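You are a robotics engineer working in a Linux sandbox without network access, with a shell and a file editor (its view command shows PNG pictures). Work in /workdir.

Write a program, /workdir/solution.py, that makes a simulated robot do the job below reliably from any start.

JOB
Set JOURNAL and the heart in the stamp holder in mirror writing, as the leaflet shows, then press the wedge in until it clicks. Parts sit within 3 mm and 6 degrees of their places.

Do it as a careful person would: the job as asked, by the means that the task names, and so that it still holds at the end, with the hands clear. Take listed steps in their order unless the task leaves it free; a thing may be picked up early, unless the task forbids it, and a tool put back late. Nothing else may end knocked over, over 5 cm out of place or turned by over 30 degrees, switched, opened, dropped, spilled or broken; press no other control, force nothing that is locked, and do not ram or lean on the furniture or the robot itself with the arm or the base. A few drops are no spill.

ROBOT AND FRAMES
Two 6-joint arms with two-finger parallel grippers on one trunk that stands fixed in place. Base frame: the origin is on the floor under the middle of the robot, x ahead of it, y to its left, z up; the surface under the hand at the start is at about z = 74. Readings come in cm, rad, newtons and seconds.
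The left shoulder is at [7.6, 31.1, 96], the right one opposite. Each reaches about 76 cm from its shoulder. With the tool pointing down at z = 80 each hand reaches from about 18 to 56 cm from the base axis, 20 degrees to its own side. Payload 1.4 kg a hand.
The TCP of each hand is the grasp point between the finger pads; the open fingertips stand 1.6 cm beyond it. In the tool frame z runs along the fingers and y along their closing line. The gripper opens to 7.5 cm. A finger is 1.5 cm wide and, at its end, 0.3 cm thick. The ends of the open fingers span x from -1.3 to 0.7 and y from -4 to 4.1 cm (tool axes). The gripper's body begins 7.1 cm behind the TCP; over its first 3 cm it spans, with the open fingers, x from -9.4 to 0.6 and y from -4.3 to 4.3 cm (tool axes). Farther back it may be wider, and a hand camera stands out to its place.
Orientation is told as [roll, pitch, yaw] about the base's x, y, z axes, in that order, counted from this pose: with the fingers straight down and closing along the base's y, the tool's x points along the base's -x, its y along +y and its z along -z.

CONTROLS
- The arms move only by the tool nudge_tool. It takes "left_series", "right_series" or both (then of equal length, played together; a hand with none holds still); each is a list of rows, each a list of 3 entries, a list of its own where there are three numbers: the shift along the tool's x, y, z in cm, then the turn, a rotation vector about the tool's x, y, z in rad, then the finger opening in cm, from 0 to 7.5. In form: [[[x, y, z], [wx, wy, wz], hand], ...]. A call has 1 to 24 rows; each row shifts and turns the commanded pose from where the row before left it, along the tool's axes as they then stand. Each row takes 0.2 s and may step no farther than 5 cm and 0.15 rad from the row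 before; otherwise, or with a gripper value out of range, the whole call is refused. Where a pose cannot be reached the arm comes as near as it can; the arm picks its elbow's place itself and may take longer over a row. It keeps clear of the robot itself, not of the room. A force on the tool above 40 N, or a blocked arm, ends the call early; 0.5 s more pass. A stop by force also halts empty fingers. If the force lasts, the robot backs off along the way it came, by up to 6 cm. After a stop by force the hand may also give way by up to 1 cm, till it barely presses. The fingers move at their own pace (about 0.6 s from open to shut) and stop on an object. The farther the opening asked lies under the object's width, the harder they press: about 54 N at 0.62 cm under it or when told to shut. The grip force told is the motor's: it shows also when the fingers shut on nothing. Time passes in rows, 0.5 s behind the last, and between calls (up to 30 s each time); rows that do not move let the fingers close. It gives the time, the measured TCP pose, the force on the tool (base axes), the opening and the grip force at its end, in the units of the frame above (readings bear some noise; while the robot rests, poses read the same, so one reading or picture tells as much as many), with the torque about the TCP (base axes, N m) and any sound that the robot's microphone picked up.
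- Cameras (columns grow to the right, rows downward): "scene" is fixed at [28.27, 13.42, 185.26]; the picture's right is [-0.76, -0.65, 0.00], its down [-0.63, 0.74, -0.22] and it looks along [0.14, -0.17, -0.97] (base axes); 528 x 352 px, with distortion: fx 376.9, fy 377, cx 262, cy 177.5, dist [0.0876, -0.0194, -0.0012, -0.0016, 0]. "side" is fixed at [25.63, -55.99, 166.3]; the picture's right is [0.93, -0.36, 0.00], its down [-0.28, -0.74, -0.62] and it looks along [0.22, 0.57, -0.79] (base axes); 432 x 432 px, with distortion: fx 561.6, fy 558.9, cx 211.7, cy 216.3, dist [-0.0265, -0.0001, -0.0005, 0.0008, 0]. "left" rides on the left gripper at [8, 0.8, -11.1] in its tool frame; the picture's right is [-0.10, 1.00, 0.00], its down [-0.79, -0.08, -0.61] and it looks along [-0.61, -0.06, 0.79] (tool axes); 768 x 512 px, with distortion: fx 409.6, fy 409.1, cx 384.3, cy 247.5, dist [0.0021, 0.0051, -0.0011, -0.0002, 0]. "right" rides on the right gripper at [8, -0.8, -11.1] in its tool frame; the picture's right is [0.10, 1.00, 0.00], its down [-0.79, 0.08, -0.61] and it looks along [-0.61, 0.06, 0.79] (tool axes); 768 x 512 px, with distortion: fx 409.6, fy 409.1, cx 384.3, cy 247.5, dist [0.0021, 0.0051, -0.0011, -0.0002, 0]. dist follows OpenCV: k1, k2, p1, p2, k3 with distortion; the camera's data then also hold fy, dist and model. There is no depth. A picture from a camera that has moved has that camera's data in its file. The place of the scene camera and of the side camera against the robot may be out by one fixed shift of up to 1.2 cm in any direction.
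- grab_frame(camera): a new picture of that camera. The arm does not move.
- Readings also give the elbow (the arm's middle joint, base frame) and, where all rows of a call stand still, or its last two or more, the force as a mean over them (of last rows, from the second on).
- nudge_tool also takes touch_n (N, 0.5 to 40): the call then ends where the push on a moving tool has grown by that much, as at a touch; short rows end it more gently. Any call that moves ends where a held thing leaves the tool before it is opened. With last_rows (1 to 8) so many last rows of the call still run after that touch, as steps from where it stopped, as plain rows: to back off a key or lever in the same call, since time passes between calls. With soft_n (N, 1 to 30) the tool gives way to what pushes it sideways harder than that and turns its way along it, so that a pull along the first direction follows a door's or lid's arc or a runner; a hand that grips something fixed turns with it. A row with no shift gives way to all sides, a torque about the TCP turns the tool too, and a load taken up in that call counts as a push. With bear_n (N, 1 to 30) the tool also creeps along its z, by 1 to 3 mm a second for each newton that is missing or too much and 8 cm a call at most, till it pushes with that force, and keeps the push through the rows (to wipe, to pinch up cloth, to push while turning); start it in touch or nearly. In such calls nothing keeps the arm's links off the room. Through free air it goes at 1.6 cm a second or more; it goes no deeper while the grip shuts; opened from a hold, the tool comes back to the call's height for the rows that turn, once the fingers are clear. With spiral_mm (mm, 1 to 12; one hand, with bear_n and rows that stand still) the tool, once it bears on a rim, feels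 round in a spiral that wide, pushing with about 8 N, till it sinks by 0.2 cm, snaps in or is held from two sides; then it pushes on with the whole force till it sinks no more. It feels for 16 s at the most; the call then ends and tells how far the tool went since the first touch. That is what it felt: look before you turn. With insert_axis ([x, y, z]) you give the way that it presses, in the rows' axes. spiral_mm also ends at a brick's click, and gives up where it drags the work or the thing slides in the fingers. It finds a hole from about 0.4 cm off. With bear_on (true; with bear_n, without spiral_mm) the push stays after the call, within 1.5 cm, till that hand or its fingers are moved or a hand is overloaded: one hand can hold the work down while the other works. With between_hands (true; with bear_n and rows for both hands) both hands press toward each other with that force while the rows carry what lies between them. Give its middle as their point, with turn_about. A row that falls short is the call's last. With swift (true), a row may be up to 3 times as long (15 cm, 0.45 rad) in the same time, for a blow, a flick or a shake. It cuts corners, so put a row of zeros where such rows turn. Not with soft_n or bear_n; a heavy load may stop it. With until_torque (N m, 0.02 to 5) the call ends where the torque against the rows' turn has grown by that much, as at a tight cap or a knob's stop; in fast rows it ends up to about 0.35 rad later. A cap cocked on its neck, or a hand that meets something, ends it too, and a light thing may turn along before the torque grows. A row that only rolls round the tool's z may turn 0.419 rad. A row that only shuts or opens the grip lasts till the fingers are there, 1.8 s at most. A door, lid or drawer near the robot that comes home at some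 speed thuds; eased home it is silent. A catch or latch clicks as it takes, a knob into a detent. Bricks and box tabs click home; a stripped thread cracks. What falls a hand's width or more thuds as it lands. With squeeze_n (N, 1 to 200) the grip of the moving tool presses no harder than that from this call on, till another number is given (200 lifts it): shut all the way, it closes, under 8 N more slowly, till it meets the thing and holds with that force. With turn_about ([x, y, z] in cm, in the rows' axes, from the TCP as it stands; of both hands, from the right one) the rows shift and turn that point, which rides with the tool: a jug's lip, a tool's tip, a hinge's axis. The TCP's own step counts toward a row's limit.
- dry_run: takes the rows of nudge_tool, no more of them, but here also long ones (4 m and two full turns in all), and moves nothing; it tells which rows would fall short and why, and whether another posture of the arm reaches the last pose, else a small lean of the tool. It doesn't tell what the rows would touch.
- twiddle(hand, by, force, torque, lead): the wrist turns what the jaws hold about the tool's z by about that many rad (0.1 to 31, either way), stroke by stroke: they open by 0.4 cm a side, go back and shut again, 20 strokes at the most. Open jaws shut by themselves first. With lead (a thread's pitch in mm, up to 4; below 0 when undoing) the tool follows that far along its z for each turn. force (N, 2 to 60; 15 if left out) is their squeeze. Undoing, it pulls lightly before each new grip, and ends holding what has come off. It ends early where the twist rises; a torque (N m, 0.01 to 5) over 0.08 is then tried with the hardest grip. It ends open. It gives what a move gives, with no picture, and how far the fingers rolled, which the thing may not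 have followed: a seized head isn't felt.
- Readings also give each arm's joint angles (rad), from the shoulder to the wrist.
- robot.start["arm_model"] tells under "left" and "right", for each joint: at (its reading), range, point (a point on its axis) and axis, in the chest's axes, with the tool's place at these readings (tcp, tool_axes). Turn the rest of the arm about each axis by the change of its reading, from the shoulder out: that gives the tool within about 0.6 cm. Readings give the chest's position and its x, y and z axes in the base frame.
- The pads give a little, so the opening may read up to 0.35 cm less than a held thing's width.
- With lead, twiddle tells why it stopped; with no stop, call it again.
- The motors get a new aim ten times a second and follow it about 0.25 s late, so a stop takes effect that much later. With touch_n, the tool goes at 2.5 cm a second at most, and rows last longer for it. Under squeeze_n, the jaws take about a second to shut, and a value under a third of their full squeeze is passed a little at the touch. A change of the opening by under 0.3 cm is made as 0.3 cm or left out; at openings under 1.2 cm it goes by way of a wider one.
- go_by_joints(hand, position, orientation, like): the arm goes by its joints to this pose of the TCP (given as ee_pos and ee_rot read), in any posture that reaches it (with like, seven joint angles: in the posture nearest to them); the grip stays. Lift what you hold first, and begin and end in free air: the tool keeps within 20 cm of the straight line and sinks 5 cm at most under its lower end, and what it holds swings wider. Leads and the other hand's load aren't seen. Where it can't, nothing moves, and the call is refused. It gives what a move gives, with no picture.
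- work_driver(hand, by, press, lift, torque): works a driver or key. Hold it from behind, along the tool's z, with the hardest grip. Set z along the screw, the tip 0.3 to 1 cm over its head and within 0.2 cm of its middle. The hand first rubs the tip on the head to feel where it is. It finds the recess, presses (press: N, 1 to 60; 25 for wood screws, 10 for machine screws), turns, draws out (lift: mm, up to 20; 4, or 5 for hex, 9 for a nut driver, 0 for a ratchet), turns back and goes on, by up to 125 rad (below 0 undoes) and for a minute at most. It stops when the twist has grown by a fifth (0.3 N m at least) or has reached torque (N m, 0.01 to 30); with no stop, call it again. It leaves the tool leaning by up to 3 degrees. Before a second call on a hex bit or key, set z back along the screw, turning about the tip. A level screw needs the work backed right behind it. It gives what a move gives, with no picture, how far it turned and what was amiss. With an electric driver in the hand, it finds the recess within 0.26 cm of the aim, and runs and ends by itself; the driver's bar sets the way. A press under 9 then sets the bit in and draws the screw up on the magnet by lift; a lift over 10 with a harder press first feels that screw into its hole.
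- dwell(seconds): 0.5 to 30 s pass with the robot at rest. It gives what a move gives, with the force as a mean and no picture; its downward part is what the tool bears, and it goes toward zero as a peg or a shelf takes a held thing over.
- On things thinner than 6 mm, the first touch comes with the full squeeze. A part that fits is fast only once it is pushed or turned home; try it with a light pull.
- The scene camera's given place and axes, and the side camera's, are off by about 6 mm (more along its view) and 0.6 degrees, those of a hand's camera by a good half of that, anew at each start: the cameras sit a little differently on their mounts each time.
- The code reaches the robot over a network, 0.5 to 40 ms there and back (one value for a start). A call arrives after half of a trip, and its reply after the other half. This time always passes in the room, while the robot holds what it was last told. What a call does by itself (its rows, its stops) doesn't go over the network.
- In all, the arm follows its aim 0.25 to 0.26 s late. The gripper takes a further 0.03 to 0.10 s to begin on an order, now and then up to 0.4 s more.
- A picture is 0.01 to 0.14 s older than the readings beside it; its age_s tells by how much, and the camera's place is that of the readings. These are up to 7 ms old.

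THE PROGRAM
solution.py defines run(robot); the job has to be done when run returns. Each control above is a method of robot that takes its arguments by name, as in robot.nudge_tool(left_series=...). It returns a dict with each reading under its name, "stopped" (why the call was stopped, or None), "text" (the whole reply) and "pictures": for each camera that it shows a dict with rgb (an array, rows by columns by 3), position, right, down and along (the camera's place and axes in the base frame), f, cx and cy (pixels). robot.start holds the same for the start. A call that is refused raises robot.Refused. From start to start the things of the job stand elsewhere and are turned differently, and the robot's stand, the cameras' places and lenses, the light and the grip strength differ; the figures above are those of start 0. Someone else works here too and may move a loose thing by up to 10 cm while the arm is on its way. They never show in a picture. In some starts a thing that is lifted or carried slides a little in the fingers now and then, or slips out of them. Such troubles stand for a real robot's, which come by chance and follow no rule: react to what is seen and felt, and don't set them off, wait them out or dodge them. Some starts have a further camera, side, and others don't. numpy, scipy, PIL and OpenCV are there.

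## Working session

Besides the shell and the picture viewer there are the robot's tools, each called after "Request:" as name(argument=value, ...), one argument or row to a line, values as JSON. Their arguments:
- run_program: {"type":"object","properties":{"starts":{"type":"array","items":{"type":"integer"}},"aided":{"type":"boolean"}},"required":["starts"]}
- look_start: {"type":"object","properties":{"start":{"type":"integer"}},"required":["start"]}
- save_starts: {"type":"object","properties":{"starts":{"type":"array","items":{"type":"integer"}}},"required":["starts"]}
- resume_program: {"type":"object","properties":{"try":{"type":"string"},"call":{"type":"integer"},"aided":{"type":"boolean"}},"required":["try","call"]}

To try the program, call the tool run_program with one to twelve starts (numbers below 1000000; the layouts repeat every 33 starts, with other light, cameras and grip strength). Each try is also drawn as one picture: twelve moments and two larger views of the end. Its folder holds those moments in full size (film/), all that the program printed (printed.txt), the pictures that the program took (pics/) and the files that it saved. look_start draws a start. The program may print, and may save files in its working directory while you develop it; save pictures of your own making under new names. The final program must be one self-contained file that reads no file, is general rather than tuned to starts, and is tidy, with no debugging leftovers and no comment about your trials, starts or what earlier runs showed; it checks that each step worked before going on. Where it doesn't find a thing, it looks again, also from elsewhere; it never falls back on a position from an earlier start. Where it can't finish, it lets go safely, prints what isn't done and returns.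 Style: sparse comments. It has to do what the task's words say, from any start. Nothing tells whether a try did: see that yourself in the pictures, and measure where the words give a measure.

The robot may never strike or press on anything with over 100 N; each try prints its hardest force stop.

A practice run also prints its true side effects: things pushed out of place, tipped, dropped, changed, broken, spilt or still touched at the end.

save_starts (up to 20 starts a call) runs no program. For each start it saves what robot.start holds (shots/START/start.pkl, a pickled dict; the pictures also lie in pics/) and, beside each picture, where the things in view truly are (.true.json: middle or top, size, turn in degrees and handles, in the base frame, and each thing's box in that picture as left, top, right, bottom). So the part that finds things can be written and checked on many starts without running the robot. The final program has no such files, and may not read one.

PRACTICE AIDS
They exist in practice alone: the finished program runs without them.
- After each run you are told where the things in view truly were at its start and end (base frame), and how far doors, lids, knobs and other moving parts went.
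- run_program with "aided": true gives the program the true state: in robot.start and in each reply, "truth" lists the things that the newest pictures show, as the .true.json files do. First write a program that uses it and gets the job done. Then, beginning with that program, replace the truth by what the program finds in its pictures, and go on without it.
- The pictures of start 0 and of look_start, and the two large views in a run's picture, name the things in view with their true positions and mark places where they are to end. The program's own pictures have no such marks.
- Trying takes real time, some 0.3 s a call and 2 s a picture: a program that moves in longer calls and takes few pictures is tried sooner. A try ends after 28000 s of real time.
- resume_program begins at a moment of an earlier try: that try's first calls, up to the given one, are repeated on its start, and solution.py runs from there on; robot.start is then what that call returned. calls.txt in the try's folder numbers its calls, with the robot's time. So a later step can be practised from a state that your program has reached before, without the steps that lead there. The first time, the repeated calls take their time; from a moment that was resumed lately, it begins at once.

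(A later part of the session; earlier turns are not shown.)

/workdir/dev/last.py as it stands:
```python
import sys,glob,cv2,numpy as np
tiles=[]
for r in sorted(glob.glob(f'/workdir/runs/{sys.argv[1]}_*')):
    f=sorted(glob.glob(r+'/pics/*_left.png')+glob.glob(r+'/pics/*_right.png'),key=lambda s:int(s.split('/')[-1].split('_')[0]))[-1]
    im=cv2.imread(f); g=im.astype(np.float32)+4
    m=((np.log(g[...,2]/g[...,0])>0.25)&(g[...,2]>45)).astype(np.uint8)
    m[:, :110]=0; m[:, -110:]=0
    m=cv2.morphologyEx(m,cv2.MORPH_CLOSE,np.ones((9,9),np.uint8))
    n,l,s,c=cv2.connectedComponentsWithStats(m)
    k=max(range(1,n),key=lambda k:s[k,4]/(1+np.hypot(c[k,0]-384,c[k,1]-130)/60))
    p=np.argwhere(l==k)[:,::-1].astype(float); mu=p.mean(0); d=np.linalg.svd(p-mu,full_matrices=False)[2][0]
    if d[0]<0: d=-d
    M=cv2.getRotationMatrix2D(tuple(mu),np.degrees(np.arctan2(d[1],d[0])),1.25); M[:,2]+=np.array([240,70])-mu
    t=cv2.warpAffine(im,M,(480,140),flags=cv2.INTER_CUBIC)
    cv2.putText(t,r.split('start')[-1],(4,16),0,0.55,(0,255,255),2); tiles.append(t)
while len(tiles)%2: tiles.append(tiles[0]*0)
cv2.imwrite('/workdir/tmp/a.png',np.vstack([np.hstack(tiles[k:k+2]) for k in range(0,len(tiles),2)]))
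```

View /workdir/tmp/a.png

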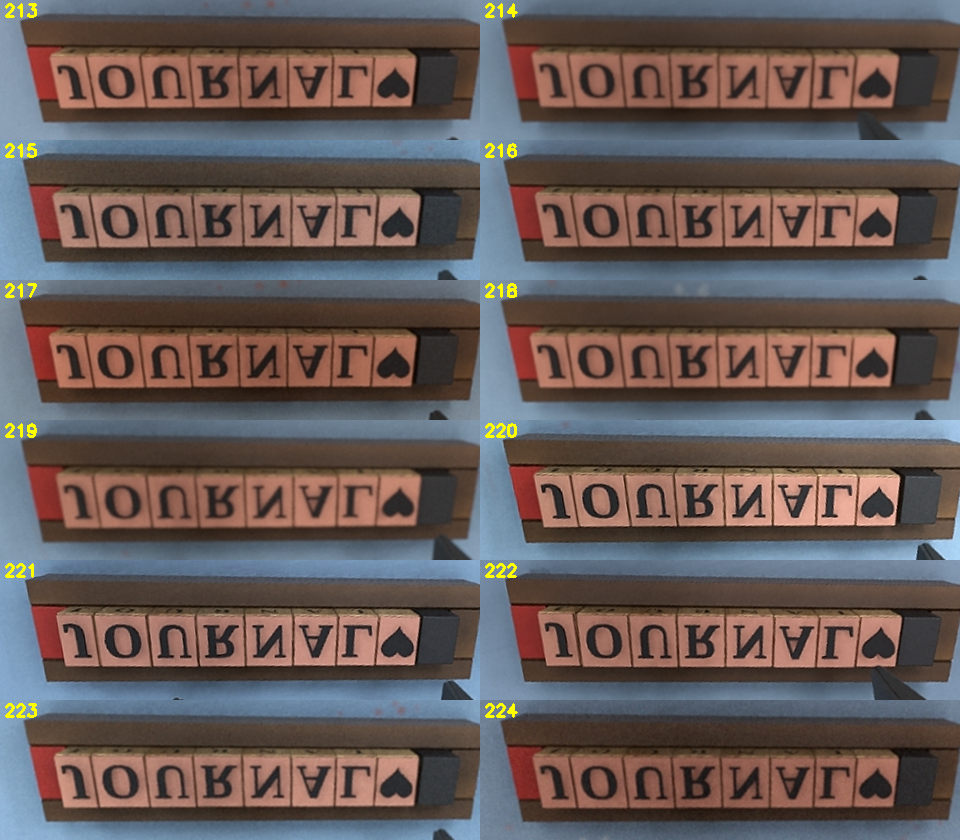

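View /workdir/runs/051_start223/film.png

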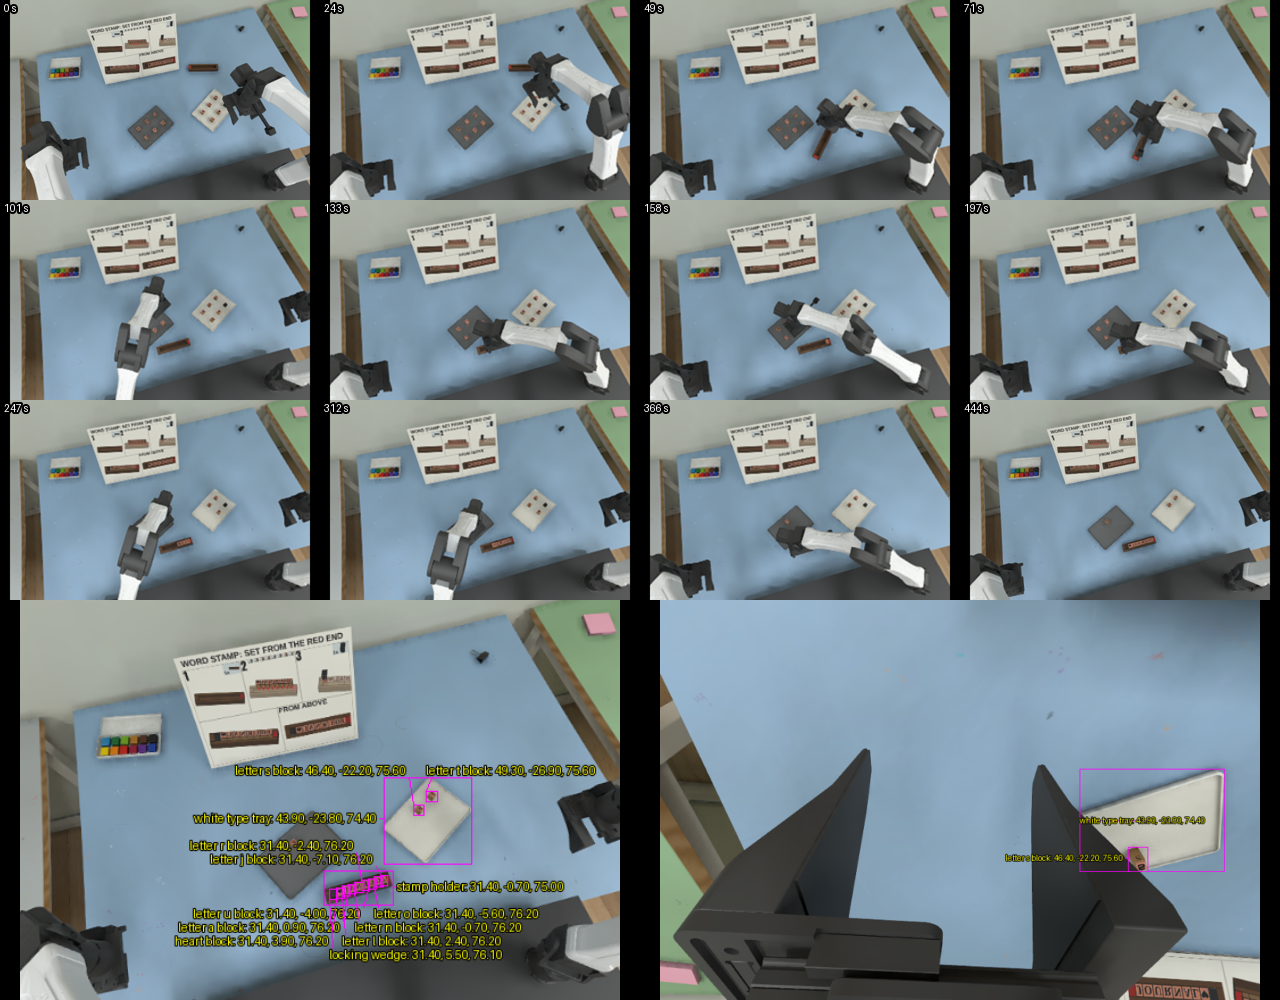

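Request:
run_program(
  starts=[225,226,227,228,229,230,231,232,233],
)

```text
start 225: the program ran to its end; ended at 415 s after 268 calls; force stops 0; side effects: none; picture: runs/052_start225/film.png
truly, at the start (base frame, cm): stamp holder middle [60.5, -5.1, 75.0], turned 70.0 degrees; letter j block middle [53.9, 21.6, 75.6], turned -101.0 degrees; letter o block middle [48.1, 22.8, 75.6], turned -101.0 degrees; letter u block middle [39.6, -6.3, 75.6], turned -111.0 degrees; letter r block middle [45.2, -8.5, 75.6], turned -111.0 degrees; letter n block middle [49.1, 28.1, 75.6], turned -101.0 degrees; letter a block middle [56.1, 32.4, 75.6], turned -101.0 degrees; letter l block middle [50.2, 33.5, 75.6], turned -101.0 degrees; heart block middle [37.6, -11.4, 75.6], turned -111.0 degrees; locking wedge middle [35.6, -16.6, 75.5], turned -111.0 degrees; white type tray middle [40.4, -12.5, 74.4], turned -111.0 degrees; letter s block middle [43.2, -13.6, 75.6], turned -111.0 degrees; letter t block middle [41.2, -18.7, 75.6], turned -111.0 degrees; grey type tray middle [52.1, 27.6, 74.4], turned -101.0 degrees; letter e block middle [55.0, 27.0, 75.6], turned -101.0 degrees
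truly, at the end (base frame, cm): stamp holder middle [30.0, -1.2, 75.0], turned -91.0 degrees; letter j block middle [29.9, -7.5, 76.2], turned -91.0 degrees; letter o block middle [29.9, -6.0, 76.2], turned -91.0 degrees; letter u block middle [30.0, -4.4, 76.2], turned -91.0 degrees; letter r block middle [30.0, -2.8, 76.2], turned -91.0 degrees; letter n block middle [30.0, -1.1, 76.2], turned -91.0 degrees; letter a block middle [30.0, 0.5, 76.2], turned -91.0 degrees; letter l block middle [30.0, 2.0, 76.2], turned -91.0 degrees; heart block middle [30.0, 3.5, 76.2], turned -91.0 degrees; locking wedge middle [30.1, 5.0, 76.1], turned -91.0 degrees; letter t block middle [41.2, -18.7, 75.6], turned -111.0 degrees; grey type tray middle [52.1, 27.6, 74.4], turned -101.0 degrees; letter e block middle [55.0, 27.0, 75.6], turned -101.0 degrees; letter s block middle [43.2, -13.6, 75.6], turned -111.0 degrees; white type tray middle [40.4, -12.5, 74.4], turned -111.0 degrees
done

start 226: the program ran to its end; ended at 433 s after 282 calls; force stops 0; side effects: none; picture: runs/052_start226/film.png
truly, at the start (base frame, cm): stamp holder middle [71.0, -23.8, 75.0], turned -85.0 degrees; letter j block middle [47.9, 3.3, 75.6], turned -108.0 degrees; letter o block middle [42.1, 5.1, 75.6], turned -108.0 degrees; letter u block middle [45.5, -27.6, 75.6], turned -76.0 degrees; letter r block middle [51.3, -26.2, 75.6], turned -76.0 degrees; letter n block middle [43.8, 10.4, 75.6], turned -108.0 degrees; letter a block middle [51.3, 13.7, 75.6], turned -108.0 degrees; letter l block middle [45.5, 15.6, 75.6], turned -108.0 degrees; heart block middle [46.8, -33.0, 75.6], turned -76.0 degrees; locking wedge middle [48.1, -38.3, 75.5], turned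 -76.0 degrees; white type tray middle [49.7, -32.3, 74.4], turned -76.0 degrees; letter s block middle [52.6, -31.5, 75.6], turned -76.0 degrees; letter t block middle [54.0, -36.9, 75.6], turned -76.0 degrees; grey type tray middle [46.7, 9.4, 74.4], turned -108.0 degrees; letter e block middle [49.6, 8.5, 75.6], turned -108.0 degrees
truly, at the end (base frame, cm): stamp holder middle [31.2, -1.7, 75.0], turned -90.0 degrees; letter j block middle [31.1, -8.0, 76.2], turned -90.0 degrees; letter o block middle [31.1, -6.6, 76.2], turned -90.0 degrees; letter u block middle [31.1, -4.9, 76.2], turned -91.0 degrees; letter r block middle [31.1, -3.3, 76.2], turned -92.0 degrees; letter n block middle [31.2, -1.6, 76.2], turned -91.0 degrees; letter a block middle [31.2, 0.0, 76.2], turned -91.0 degrees; letter l block middle [31.2, 1.5, 76.2], turned -91.0 degrees; heart block middle [31.2, 3.0, 76.2], turned -91.0 degrees; locking wedge middle [31.2, 4.6, 76.1], turned 90.0 degrees; white type tray middle [49.7, -32.3, 74.4], turned -76.0 degrees; letter t block middle [54.0, -36.9, 75.6], turned -76.0 degrees; letter s block middle [52.6, -31.5, 75.6], turned -76.0 degrees
done

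start 227: the program ran to its end; ended at 425 s after 283 calls; force stops 0; side effects: none; picture: runs/052_start227/film.png
truly, at the start (base frame, cm): stamp holder middle [48.0, 3.1, 75.0], turned -177.0 degrees; letter j block middle [45.0, 16.7, 75.6], turned -109.0 degrees; letter o block middle [39.4, 18.7, 75.6], turned -109.0 degrees; letter u block middle [41.5, -22.9, 75.6], turned -81.0 degrees; letter r block middle [47.4, -22.0, 75.6], turned -81.0 degrees; letter n block middle [41.2, 23.9, 75.6], turned -109.0 degrees; letter a block middle [48.7, 27.1, 75.6], turned -109.0 degrees; letter l block middle [43.0, 29.1, 75.6], turned -109.0 degrees; heart block middle [42.4, -28.4, 75.6], turned -81.0 degrees; locking wedge middle [43.3, -33.8, 75.5], turned -81.0 degrees; letter e block middle [46.9, 21.9, 75.6], turned -109.0 degrees; grey type tray middle [44.0, 22.9, 74.4], turned -109.0 degrees; white type tray middle [45.4, -27.9, 74.4], turned -81.0 degrees; letter s block middle [48.3, -27.4, 75.6], turned -81.0 degrees; letter t block middle [49.2, -32.8, 75.6], turned -81.0 degrees
truly, at the end (base frame, cm): stamp holder middle [31.0, -1.0, 75.0], turned -89.0 degrees; letter j block middle [31.1, -7.4, 76.2], turned -88.0 degrees; letter o block middle [31.1, -5.9, 76.2], turned -88.0 degrees; letter u block middle [31.1, -4.2, 76.2], turned -88.0 degrees; letter r block middle [31.0, -2.6, 76.2], turned -88.0 degrees; letter n block middle [31.0, -0.9, 76.2], turned -88.0 degrees; letter a block middle [30.9, 0.7, 76.2], turned -88.0 degrees; letter l block middle [30.9, 2.2, 76.2], turned -88.0 degrees; heart block middle [30.8, 3.7, 76.2], turned -88.0 degrees; locking wedge middle [30.8, 5.2, 76.1], turned 91.0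 degrees; letter t block middle [49.2, -32.8, 75.6], turned -81.0 degrees; white type tray middle [45.4, -27.9, 74.4], turned -81.0 degrees; letter s block middle [48.3, -27.4, 75.6], turned -81.0 degrees; grey type tray middle [44.0, 22.9, 74.4], turned -109.0 degrees; letter e block middle [46.9, 21.9, 75.6], turned -109.0 degrees
done

start 228: the program ran to its end; ended at 461 s after 300 calls; force stops 0; side effects: none; picture: runs/052_start228/film.png
truly, at the start (base frame, cm): stamp holder middle [64.6, -17.6, 75.0], turned 75.0 degrees; letter j block middle [46.5, 2.4, 75.6], turned -99.0 degrees; letter o block middle [40.6, 3.4, 75.6], turned -99.0 degrees; letter u block middle [43.4, -17.8, 75.6], turned -112.0 degrees; letter r block middle [49.0, -20.0, 75.6], turned -112.0 degrees; letter n block middle [41.4, 8.8, 75.6], turned -99.0 degrees; letter a block middle [48.2, 13.3, 75.6], turned -99.0 degrees; letter l block middle [42.3, 14.2, 75.6], turned -99.0 degrees; heart block middle [41.4, -22.9, 75.6], turned -112.0 degrees; locking wedge middle [39.3, -28.0, 75.5], turned -112.0 degrees; white type tray middle [44.2, -24.0, 74.4], turned -112.0 degrees; letter s block middle [46.9, -25.1, 75.6], turned -112.0 degrees; letter t block middle [44.9, -30.2, 75.6], turned -112.0 degrees; letter e block middle [47.4, 7.8, 75.6], turned -99.0 degrees; grey type tray middle [44.4, 8.3, 74.4], turned -99.0 degrees
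truly, at the end (base frame, cm): stamp holder middle [30.7, -0.2, 75.0], turned -89.0 degrees; letter j block middle [30.8, -6.6, 76.2], turned -89.0 degrees; letter o block middle [30.8, -5.1, 76.2], turned -89.0 degrees; letter u block middle [30.7, -3.5, 76.2], turned -89.0 degrees; letter r block middle [30.7, -1.8, 76.2], turned -89.0 degrees; letter n block middle [30.7, -0.2, 76.2], turned -89.0 degrees; letter a block middle [30.6, 1.4, 76.2], turned -89.0 degrees; letter l block middle [30.6, 2.9, 76.2], turned -89.0 degrees; heart block middle [30.6, 4.4, 76.2], turned -89.0 degrees; locking wedge middle [30.5, 6.1, 76.1], turned -89.0 degrees; letter t block middle [44.9, -30.2, 75.6], turned -112.0 degrees; white type tray middle [44.2, -24.0, 74.4], turned -112.0 degrees; letter s block middle [46.9, -25.1, 75.6], turned -112.0 degrees
done

start 229: the program ran to its end; ended at 461 s after 300 calls; force stops 0; side effects: none; picture: runs/052_start229/film.png
truly, at the start (base frame, cm): stamp holder middle [58.4, -2.5, 75.0], turned -86.0 degrees; letter j block middle [54.9, 12.6, 75.6], turned -87.0 degrees; letter o block middle [48.9, 12.3, 75.6], turned -87.0 degrees; letter u block middle [51.6, -18.5, 75.6], turned -127.0 degrees; letter r block middle [56.4, -22.1, 75.6], turned -127.0 degrees; letter n block middle [48.6, 17.8, 75.6], turned -87.0 degrees; letter a block middle [54.3, 23.6, 75.6], turned -87.0 degrees; letter l block middle [48.3, 23.3, 75.6], turned -87.0 degrees; heart block middle [48.3, -22.9, 75.6], turned -127.0 degrees; locking wedge middle [45.0, -27.3, 75.5], turned -127.0 degrees; letter t block middle [49.8, -30.9, 75.6], turned -127.0 degrees; letter s block middle [53.1, -26.5, 75.6],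 turned -127.0 degrees; white type tray middle [50.7, -24.7, 74.4], turned -127.0 degrees; grey type tray middle [51.6, 17.9, 74.4], turned -87.0 degrees
truly, at the end (base frame, cm): stamp holder middle [32.1, -0.7, 75.0], turned -89.0 degrees; letter j block middle [32.2, -7.0, 76.2], turned -89.0 degrees; letter o block middle [32.2, -5.6, 76.2], turned -89.0 degrees; letter u block middle [32.2, -3.9, 76.2], turned -89.0 degrees; letter r block middle [32.1, -2.3, 76.2], turned -89.0 degrees; letter n block middle [32.1, -0.6, 76.2], turned -89.0 degrees; letter a block middle [32.0, 1.0, 76.2], turned -89.0 degrees; letter l block middle [32.0, 2.5, 76.2], turned -89.0 degrees; heart block middle [32.0, 4.0, 76.2], turned -89.0 degrees; locking wedge middle [31.9, 5.6, 76.1], turned -90.0 degrees; letter t block middle [49.8, -30.9, 75.6], turned -127.0 degrees; white type tray middle [50.7, -24.7, 74.4], turned -127.0 degrees; letter s block middle [53.1, -26.5, 75.6], turned -127.0 degrees; grey type tray middle [51.6, 17.9, 74.4], turned -87.0 degrees
done

start 230: the program ran to its end; ended at 524 s after 329 calls; force stops 0; side effects: none; picture: runs/052_start230/film.png
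truly, at the start (base frame, cm): stamp holder middle [48.8, 1.2, 75.0], turned -172.0 degrees; letter j block middle [48.8, 27.2, 75.6], turned -112.0 degrees; letter o block middle [43.3, 29.5, 75.6], turned -112.0 degrees; letter u block middle [55.3, -14.9, 75.6], turned -125.0 degrees; letter r block middle [60.2, -18.3, 75.6], turned -125.0 degrees; letter n block middle [45.4, 34.6, 75.6], turned -112.0 degrees; letter a block middle [53.0, 37.3, 75.6], turned -112.0 degrees; letter l block middle [47.4, 39.6, 75.6], turned -112.0 degrees; heart block middle [52.1, -19.4, 75.6], turned -125.0 degrees; locking wedge middle [49.0, -23.9, 75.5], turned -125.0 degrees; grey type tray middle [48.1, 33.4, 74.4], turned -112.0 degrees; letter e block middle [50.9, 32.3, 75.6], turned -112.0 degrees; letter t block middle [53.9, -27.3, 75.6], turned -125.0 degrees; white type tray middle [54.6, -21.1, 74.4], turned -125.0 degrees; letter s block middle [57.1, -22.8, 75.6], turned -125.0 degrees
truly, at the end (base frame, cm): stamp holder middle [30.0, -1.7, 75.0], turned -89.0 degrees; letter j block middle [30.1, -8.0, 76.2], turned -89.0 degrees; letter o block middle [30.0, -6.5, 76.2], turned -89.0 degrees; letter u block middle [30.0, -4.9, 76.2], turned -90.0 degrees; letter r block middle [30.0, -3.2, 76.2], turned -90.0 degrees; letter n block middle [29.9, -1.6, 76.2], turned -90.0 degrees; letter a block middle [29.9, 0.0, 76.2], turned -90.0 degrees; letter l block middle [29.9, 1.5, 76.2], turned -90.0 degrees; heart block middle [29.9, 3.0, 76.2], turned -90.0 degrees; locking wedge middle [29.9, 4.6, 76.1], turned -89.0 degrees; grey type tray middle [48.1, 33.4, 74.4], turned -112.0 degrees; letter e block middle [50.9, 32.3, 75.6], turned -112.0 degrees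; letter t block middle [53.9, -27.3, 75.6], turned -125.0 degrees; white type tray middle [54.6, -21.1, 74.4], turned -125.0 degrees; letter s block middle [57.1, -22.8, 75.6], turned -125.0 degrees
done

start 231: the program ran to its end; ended at 460 s after 299 calls; force stops 0; side effects: none; picture: runs/052_start231/film.png
truly, at the start (base frame, cm): stamp holder middle [67.7, 3.2, 75.0], turned -88.0 degrees; letter j block middle [57.5, 17.7, 75.6], turned -53.0 degrees; letter o block middle [52.7, 14.1, 75.6], turned -53.0 degrees; letter u block middle [45.1, -17.8, 75.6], turned -56.0 degrees; letter r block middle [50.1, -14.4, 75.6], turned -56.0 degrees; letter n block middle [49.4, 18.5, 75.6], turned -53.0 degrees; letter a block middle [50.8, 26.5, 75.6], turned -53.0 degrees; letter l block middle [46.1, 22.9, 75.6], turned -53.0 degrees; heart block middle [48.2, -22.3, 75.6], turned -56.0 degrees; locking wedge middle [51.2, -26.9, 75.5], turned -56.0 degrees; letter e block middle [54.2, 22.1, 75.6], turned -53.0 degrees; grey type tray middle [51.8, 20.3, 74.4], turned -53.0 degrees; white type tray middle [50.6, -20.7, 74.4], turned -56.0 degrees; letter t block middle [56.2, -23.5, 75.6], turned -56.0 degrees
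truly, at the end (base frame, cm): stamp holder middle [29.7, -0.7, 75.0], turned -90.0 degrees; letter j block middle [29.7, -7.0, 76.2], turned -90.0 degrees; letter o block middle [29.7, -5.5, 76.2], turned -90.0 degrees; letter u block middle [29.7, -3.9, 76.2], turned -90.0 degrees; letter r block middle [29.7, -2.2, 76.2], turned -90.0 degrees; letter n block middle [29.7, -0.6, 76.2], turned -90.0 degrees; letter a block middle [29.7, 1.0, 76.2], turned -90.0 degrees; letter l block middle [29.7, 2.5, 76.2], turned -90.0 degrees; heart block middle [29.7, 4.0, 76.2], turned -90.0 degrees; locking wedge middle [29.7, 5.6, 76.1], turned 90.0 degrees; white type tray middle [50.6, -20.7, 74.4], turned -56.0 degrees; letter e block middle [54.2, 22.1, 75.6], turned -53.0 degrees; grey type tray middle [51.8, 20.3, 74.4], turned -53.0 degrees; letter t block middle [56.2, -23.5, 75.6], turned -56.0 degrees; letter s block middle [53.1, -19.0, 75.6], turned -56.0 degrees
done

start 232: the program ran to its end; ended at 400 s after 266 calls; force stops 0; side effects: none; picture: runs/052_start232/film.png
truly, at the start (base frame, cm): stamp holder middle [49.2, 13.3, 75.0], turned 22.0 degrees; letter j block middle [54.2, 25.7, 75.6], turned -82.0 degrees; letter o block middle [48.3, 24.8, 75.6], turned -82.0 degrees; letter u block middle [39.3, -4.2, 75.6], turned -61.0 degrees; letter r block middle [44.6, -1.3, 75.6], turned -61.0 degrees; letter n block middle [47.4, 30.2, 75.6], turned -82.0 degrees; letter a block middle [52.6, 36.5, 75.6], turned -82.0 degrees; letter l block middle [46.6, 35.7, 75.6], turned -82.0 degrees; heart block middle [42.0, -9.0, 75.6], turned -61.0 degrees; locking wedge middle [44.7, -13.8, 75.5], turned -61.0 degrees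; letter t block middle [49.9, -10.9, 75.6], turned -61.0 degrees; grey type tray middle [50.4, 30.7, 74.4], turned -82.0 degrees; white type tray middle [44.6, -7.5, 74.4], turned -61.0 degrees; letter e block middle [53.4, 31.1, 75.6], turned -82.0 degrees; letter s block middle [47.2, -6.1, 75.6], turned -61.0 degrees
truly, at the end (base frame, cm): stamp holder middle [30.5, -0.9, 75.0], turned -88.0 degrees; letter j block middle [30.7, -7.2, 76.2], turned -88.0 degrees; letter o block middle [30.6, -5.8, 76.2], turned -88.0 degrees; letter u block middle [30.6, -4.1, 76.2], turned -88.0 degrees; letter r block middle [30.6, -2.5, 76.2], turned -88.0 degrees; letter n block middle [30.5, -0.8, 76.2], turned -88.0 degrees; letter a block middle [30.5, 0.8, 76.2], turned -88.0 degrees; letter l block middle [30.4, 2.3, 76.2], turned -88.0 degrees; heart block middle [30.4, 3.8, 76.2], turned -88.0 degrees; locking wedge middle [30.3, 5.3, 76.1], turned 93.0 degrees; grey type tray middle [50.4, 30.7, 74.4], turned -82.0 degrees; letter e block middle [53.4, 31.1, 75.6], turned -82.0 degrees
done

start 233: the program ran to its end; ended at 497 s after 323 calls; force stops 0; side effects: none; picture: runs/052_start233/film.png
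truly, at the start (base frame, cm): stamp holder middle [55.2, -7.9, 75.0], turned -91.0 degrees; letter j block middle [41.8, 19.5, 75.6], turned -127.0 degrees; letter o block middle [37.1, 23.2, 75.6], turned -127.0 degrees; letter u block middle [40.7, -15.8, 75.6], turned -103.0 degrees; letter r block middle [46.6, -17.1, 75.6], turned -103.0 degrees; letter n block middle [40.4, 27.6, 75.6], turned -127.0 degrees; letter a block middle [48.5, 28.3, 75.6], turned -127.0 degrees; letter l block middle [43.7, 31.9, 75.6], turned -127.0 degrees; heart block middle [39.5, -21.1, 75.6], turned -103.0 degrees; locking wedge middle [38.3, -26.5, 75.5], turned -103.0 degrees; letter s block middle [45.4, -22.4, 75.6], turned -103.0 degrees; white type tray middle [42.5, -21.8, 74.4], turned -103.0 degrees; letter t block middle [44.2, -27.8, 75.6], turned -103.0 degrees; grey type tray middle [42.8, 25.7, 74.4], turned -127.0 degrees; letter e block middle [45.2, 23.9, 75.6], turned -127.0 degrees
truly, at the end (base frame, cm): stamp holder middle [31.3, -1.7, 75.0], turned -89.0 degrees; letter j block middle [31.3, -8.0, 76.2], turned -89.0 degrees; letter o block middle [31.3, -6.5, 76.2], turned -89.0 degrees; letter u block middle [31.3, -4.8, 76.2], turned -89.0 degrees; letter r block middle [31.3, -3.2, 76.2], turned -89.0 degrees; letter n block middle [31.3, -1.5, 76.2], turned -89.0 degrees; letter a block middle [31.3, 0.1, 76.2], turned -89.0 degrees; letter l block middle [31.2, 1.6, 76.2], turned -89.0 degrees; heart block middle [31.2, 3.1, 76.2], turned -89.0 degrees; locking wedge middle [31.2, 4.6, 76.1], turned 91.0 degrees; letter t block middle [44.2, -27.8, 75.6], turned -103.0 degrees; grey type tray middle [42.8, 25.7, 74.4], turned -127.0 degrees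; letter e block middle [45.2, 23.9, 75.6], turned -127.0 degrees; white type tray middle [42.5, -21.8, 74.4], turned -103.0 degrees; letter s block middle [45.4, -22.4, 75.6], turned -103.0 degrees
done
```

```bash
cd /workdir && grep -n -i "click\|\"done\"\|'done'" solution.py; tail -120 solution.py
```

```text
612:        self.parked = self.calibrated = self.carries = self.clicked = False
630:        self.clicked |= bool(re.search('heard:.*(snap|click)', reply['text']))
1653:        """Presses on the wedge with shut fingers until it clicks."""
1674:        arm.order, arm.clicked = 0, False
1691:            if arm.clicked:
1699:        return arm.clicked
1733:    print('not done: ' + ', '.join(job.undone()) if job.undone() else 'done')
                # It comes down beside the line and moves up to it, so it cannot catch on the heart.
                over, x = min(front - 1.3, home - 0.6), home + 0.35
            arm.line(tool(over, RIM + 2.0), 1.5)
            arm.settle(tool(over, RIM + 2.0), (0.12, 0.15, 0.3))
            if lower(over, RIM + 0.75, 0.4):
                scene.look(arm)
                arm.line(tool(over, RIM + 0.58), 0.2)
                arm.line(tool(x, RIM + 0.53), 0.15)
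                arm.settle(tool(x, RIM + 0.53), (0.12, 0.05, 0.3))
                if any(lower(x - back, RIM - 0.5, 0.25) for back in (0, 0.2, 0.4)):
                    break
            if self.lost(arm):
                return
        else:
            return self.set_aside(arm)
        for _ in range(3 * (thing is not self.wedge)):
            arm.line(tool(home + 0.35, RIM - 0.5), 0.25, False)
            if standing()[0] > home + 0.2:
                break
        x, height = standing()[0], max(FLOOR, RIM - (arm.grip[2, 3] - TIP))
        if thing is self.wedge:
            # On its narrow foot it tips over if it is let go under strain.
            x, height = x - 0.2, height + 0.12
            arm.line(tool(x, RIM - 0.6), 0.1, False)
        lower(x, height, 0.2)
        if self.lost(arm):
            return
        self.let_go(arm)
        scene.wedged |= thing is self.wedge
        for piece in [thing] + [other for other in scene.seated() if self.sits(other)]:
            piece.seat = piece.home
            piece.pose = holder.pose @ piece.seat
        scene.belief.nudge(holder)
        arm.line(raised(arm.pose(), 3), 0.6)
        self.view(arm, holder.pose[:3, 3], 21)
        if not scene.fresh(thing):
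            self.find(thing)

    def press(self):
        """Presses on the wedge with shut fingers until it clicks."""
        scene, holder = self.scene, self.holder
        middle = self.wedge.home[0, 3] - 0.06

        def tool(yaw, height, x=middle):
            return holder.pose @ flat(x, 0, height + TIP, yaw) @ DOWN @ frame((-0.06, 0, 0))

        def aimed():
            scene.belief.nudge(holder)
            arm.travel(tool(yaw, 6.0))
            scene.look(arm, holder)
            if not scene.located(arm):
                self.find(holder)
                return False
            return self.wedge.seat is not None and self.workable(holder.pose, -1)

        def ease(way):
            return min(way[0].leeway(tool(way[1], 3)), 0.3) + 0.01 * way[0].sign

        arm, yaw = max(itertools.product(self.arms, (np.pi / 2, -np.pi / 2)), key=ease)
        self.use(arm)
        arm.order, arm.clicked = 0, False
        if self.presses and aimed():
            # A wedge that leans on the holder's end cannot go in, so it is stood up.
            for height, x, pace in ((5, -8.4, 1), (2.9, -8.4, 0.6), (2.55, -8.3, 0.2),
                                    (2.55, -6.6, 0.15), (2.9, -7.3, 0.2), (5, -7.3, 0.6)):
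                arm.line(tool(yaw, height, x), pace, x < -7)
        if not aimed():
            return False
        arm.line(tool(yaw, 4.1), 0.6)
        arm.settle(tool(yaw, 4.1), (0.15, 0.08, 0.2))
        arm.line(tool(yaw, 3.35), 0.3, False)
        way = -holder.pose[:3, 2]
        for force in range(8, min(49, 33 + 4 * self.presses), 4):
            ramp = range(2 if force == 8 else force - 2, force + 1, 2)
            if not arm.bear(tool(yaw, 3.2), way, ramp):
                break
            tip = apply(invert(holder.pose) @ arm.pose(), (0.06, 0, TIP))
            if arm.clicked:
                break
            # The push has to go through the wedge's narrow foot, or the wedge tips.
            way = holder.pose[:3, :3] @ (np.clip(0.6 * (middle - 0.09 - tip[0]), -0.2, 0.2), 0, -1)
        if not arm.reply['stopped']:
            arm.bear(tool(yaw, 3.2), way, np.linspace(force - 4, 0, 6))
        arm.line(tool(yaw, 6.0), 0.7)
        self.presses += 1
        return arm.clicked

    def work(self):
        self.survey()
        for _ in range(24):
            waiting = self.unset(LINE + ['wedge'])
            if waiting:
                self.set_piece(self.things[waiting[0]])
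            elif self.presses < 7:
                self.bring_holder()
                self.locked = self.press()
            if self.locked:
                break
        self.view(self.nearer(self.holder.pose[:3, 3]), self.holder.pose[:3, 3], 20)

    def undone(self):
        steps = [f'set the {name}' for name in self.unset(LINE + ['wedge'] * (not self.locked))]
        return steps + ['press the wedge in'] * (not self.locked)

    def withdraw(self):
        for arm in self.arms:
            if arm.held:
                with contextlib.suppress(Failure):
                    self.set_aside(arm)
            arm.park()


def run(robot):
    job = Job(robot)
    try:
        job.work()
    except (Failure, robot.Refused, np.linalg.LinAlgError, cv2.error) as trouble:
        print('stopped:', trouble)
    job.withdraw()
    print('not done: ' + ', '.join(job.undone()) if job.undone() else 'done')
```

```bash
cd /workdir && python dev/last.py 052 && md5sum solution.py runs/052_start233/solution.py && cat runs/05[012]_start*/printed.txt | sort | uniq -c
```

```text
eec63b1497bfbd686f2733916f631441  solution.py
eec63b1497bfbd686f2733916f631441  runs/052_start233/solution.py
     33 done
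      2 the holder slipped out of the fingers
```

View /workdir/tmp/a.png

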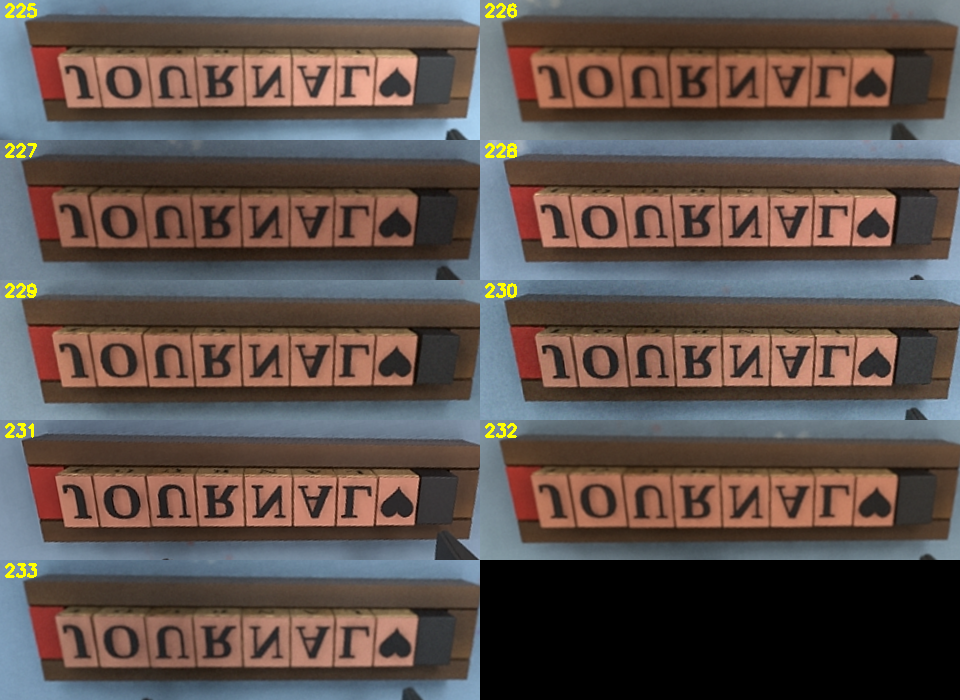

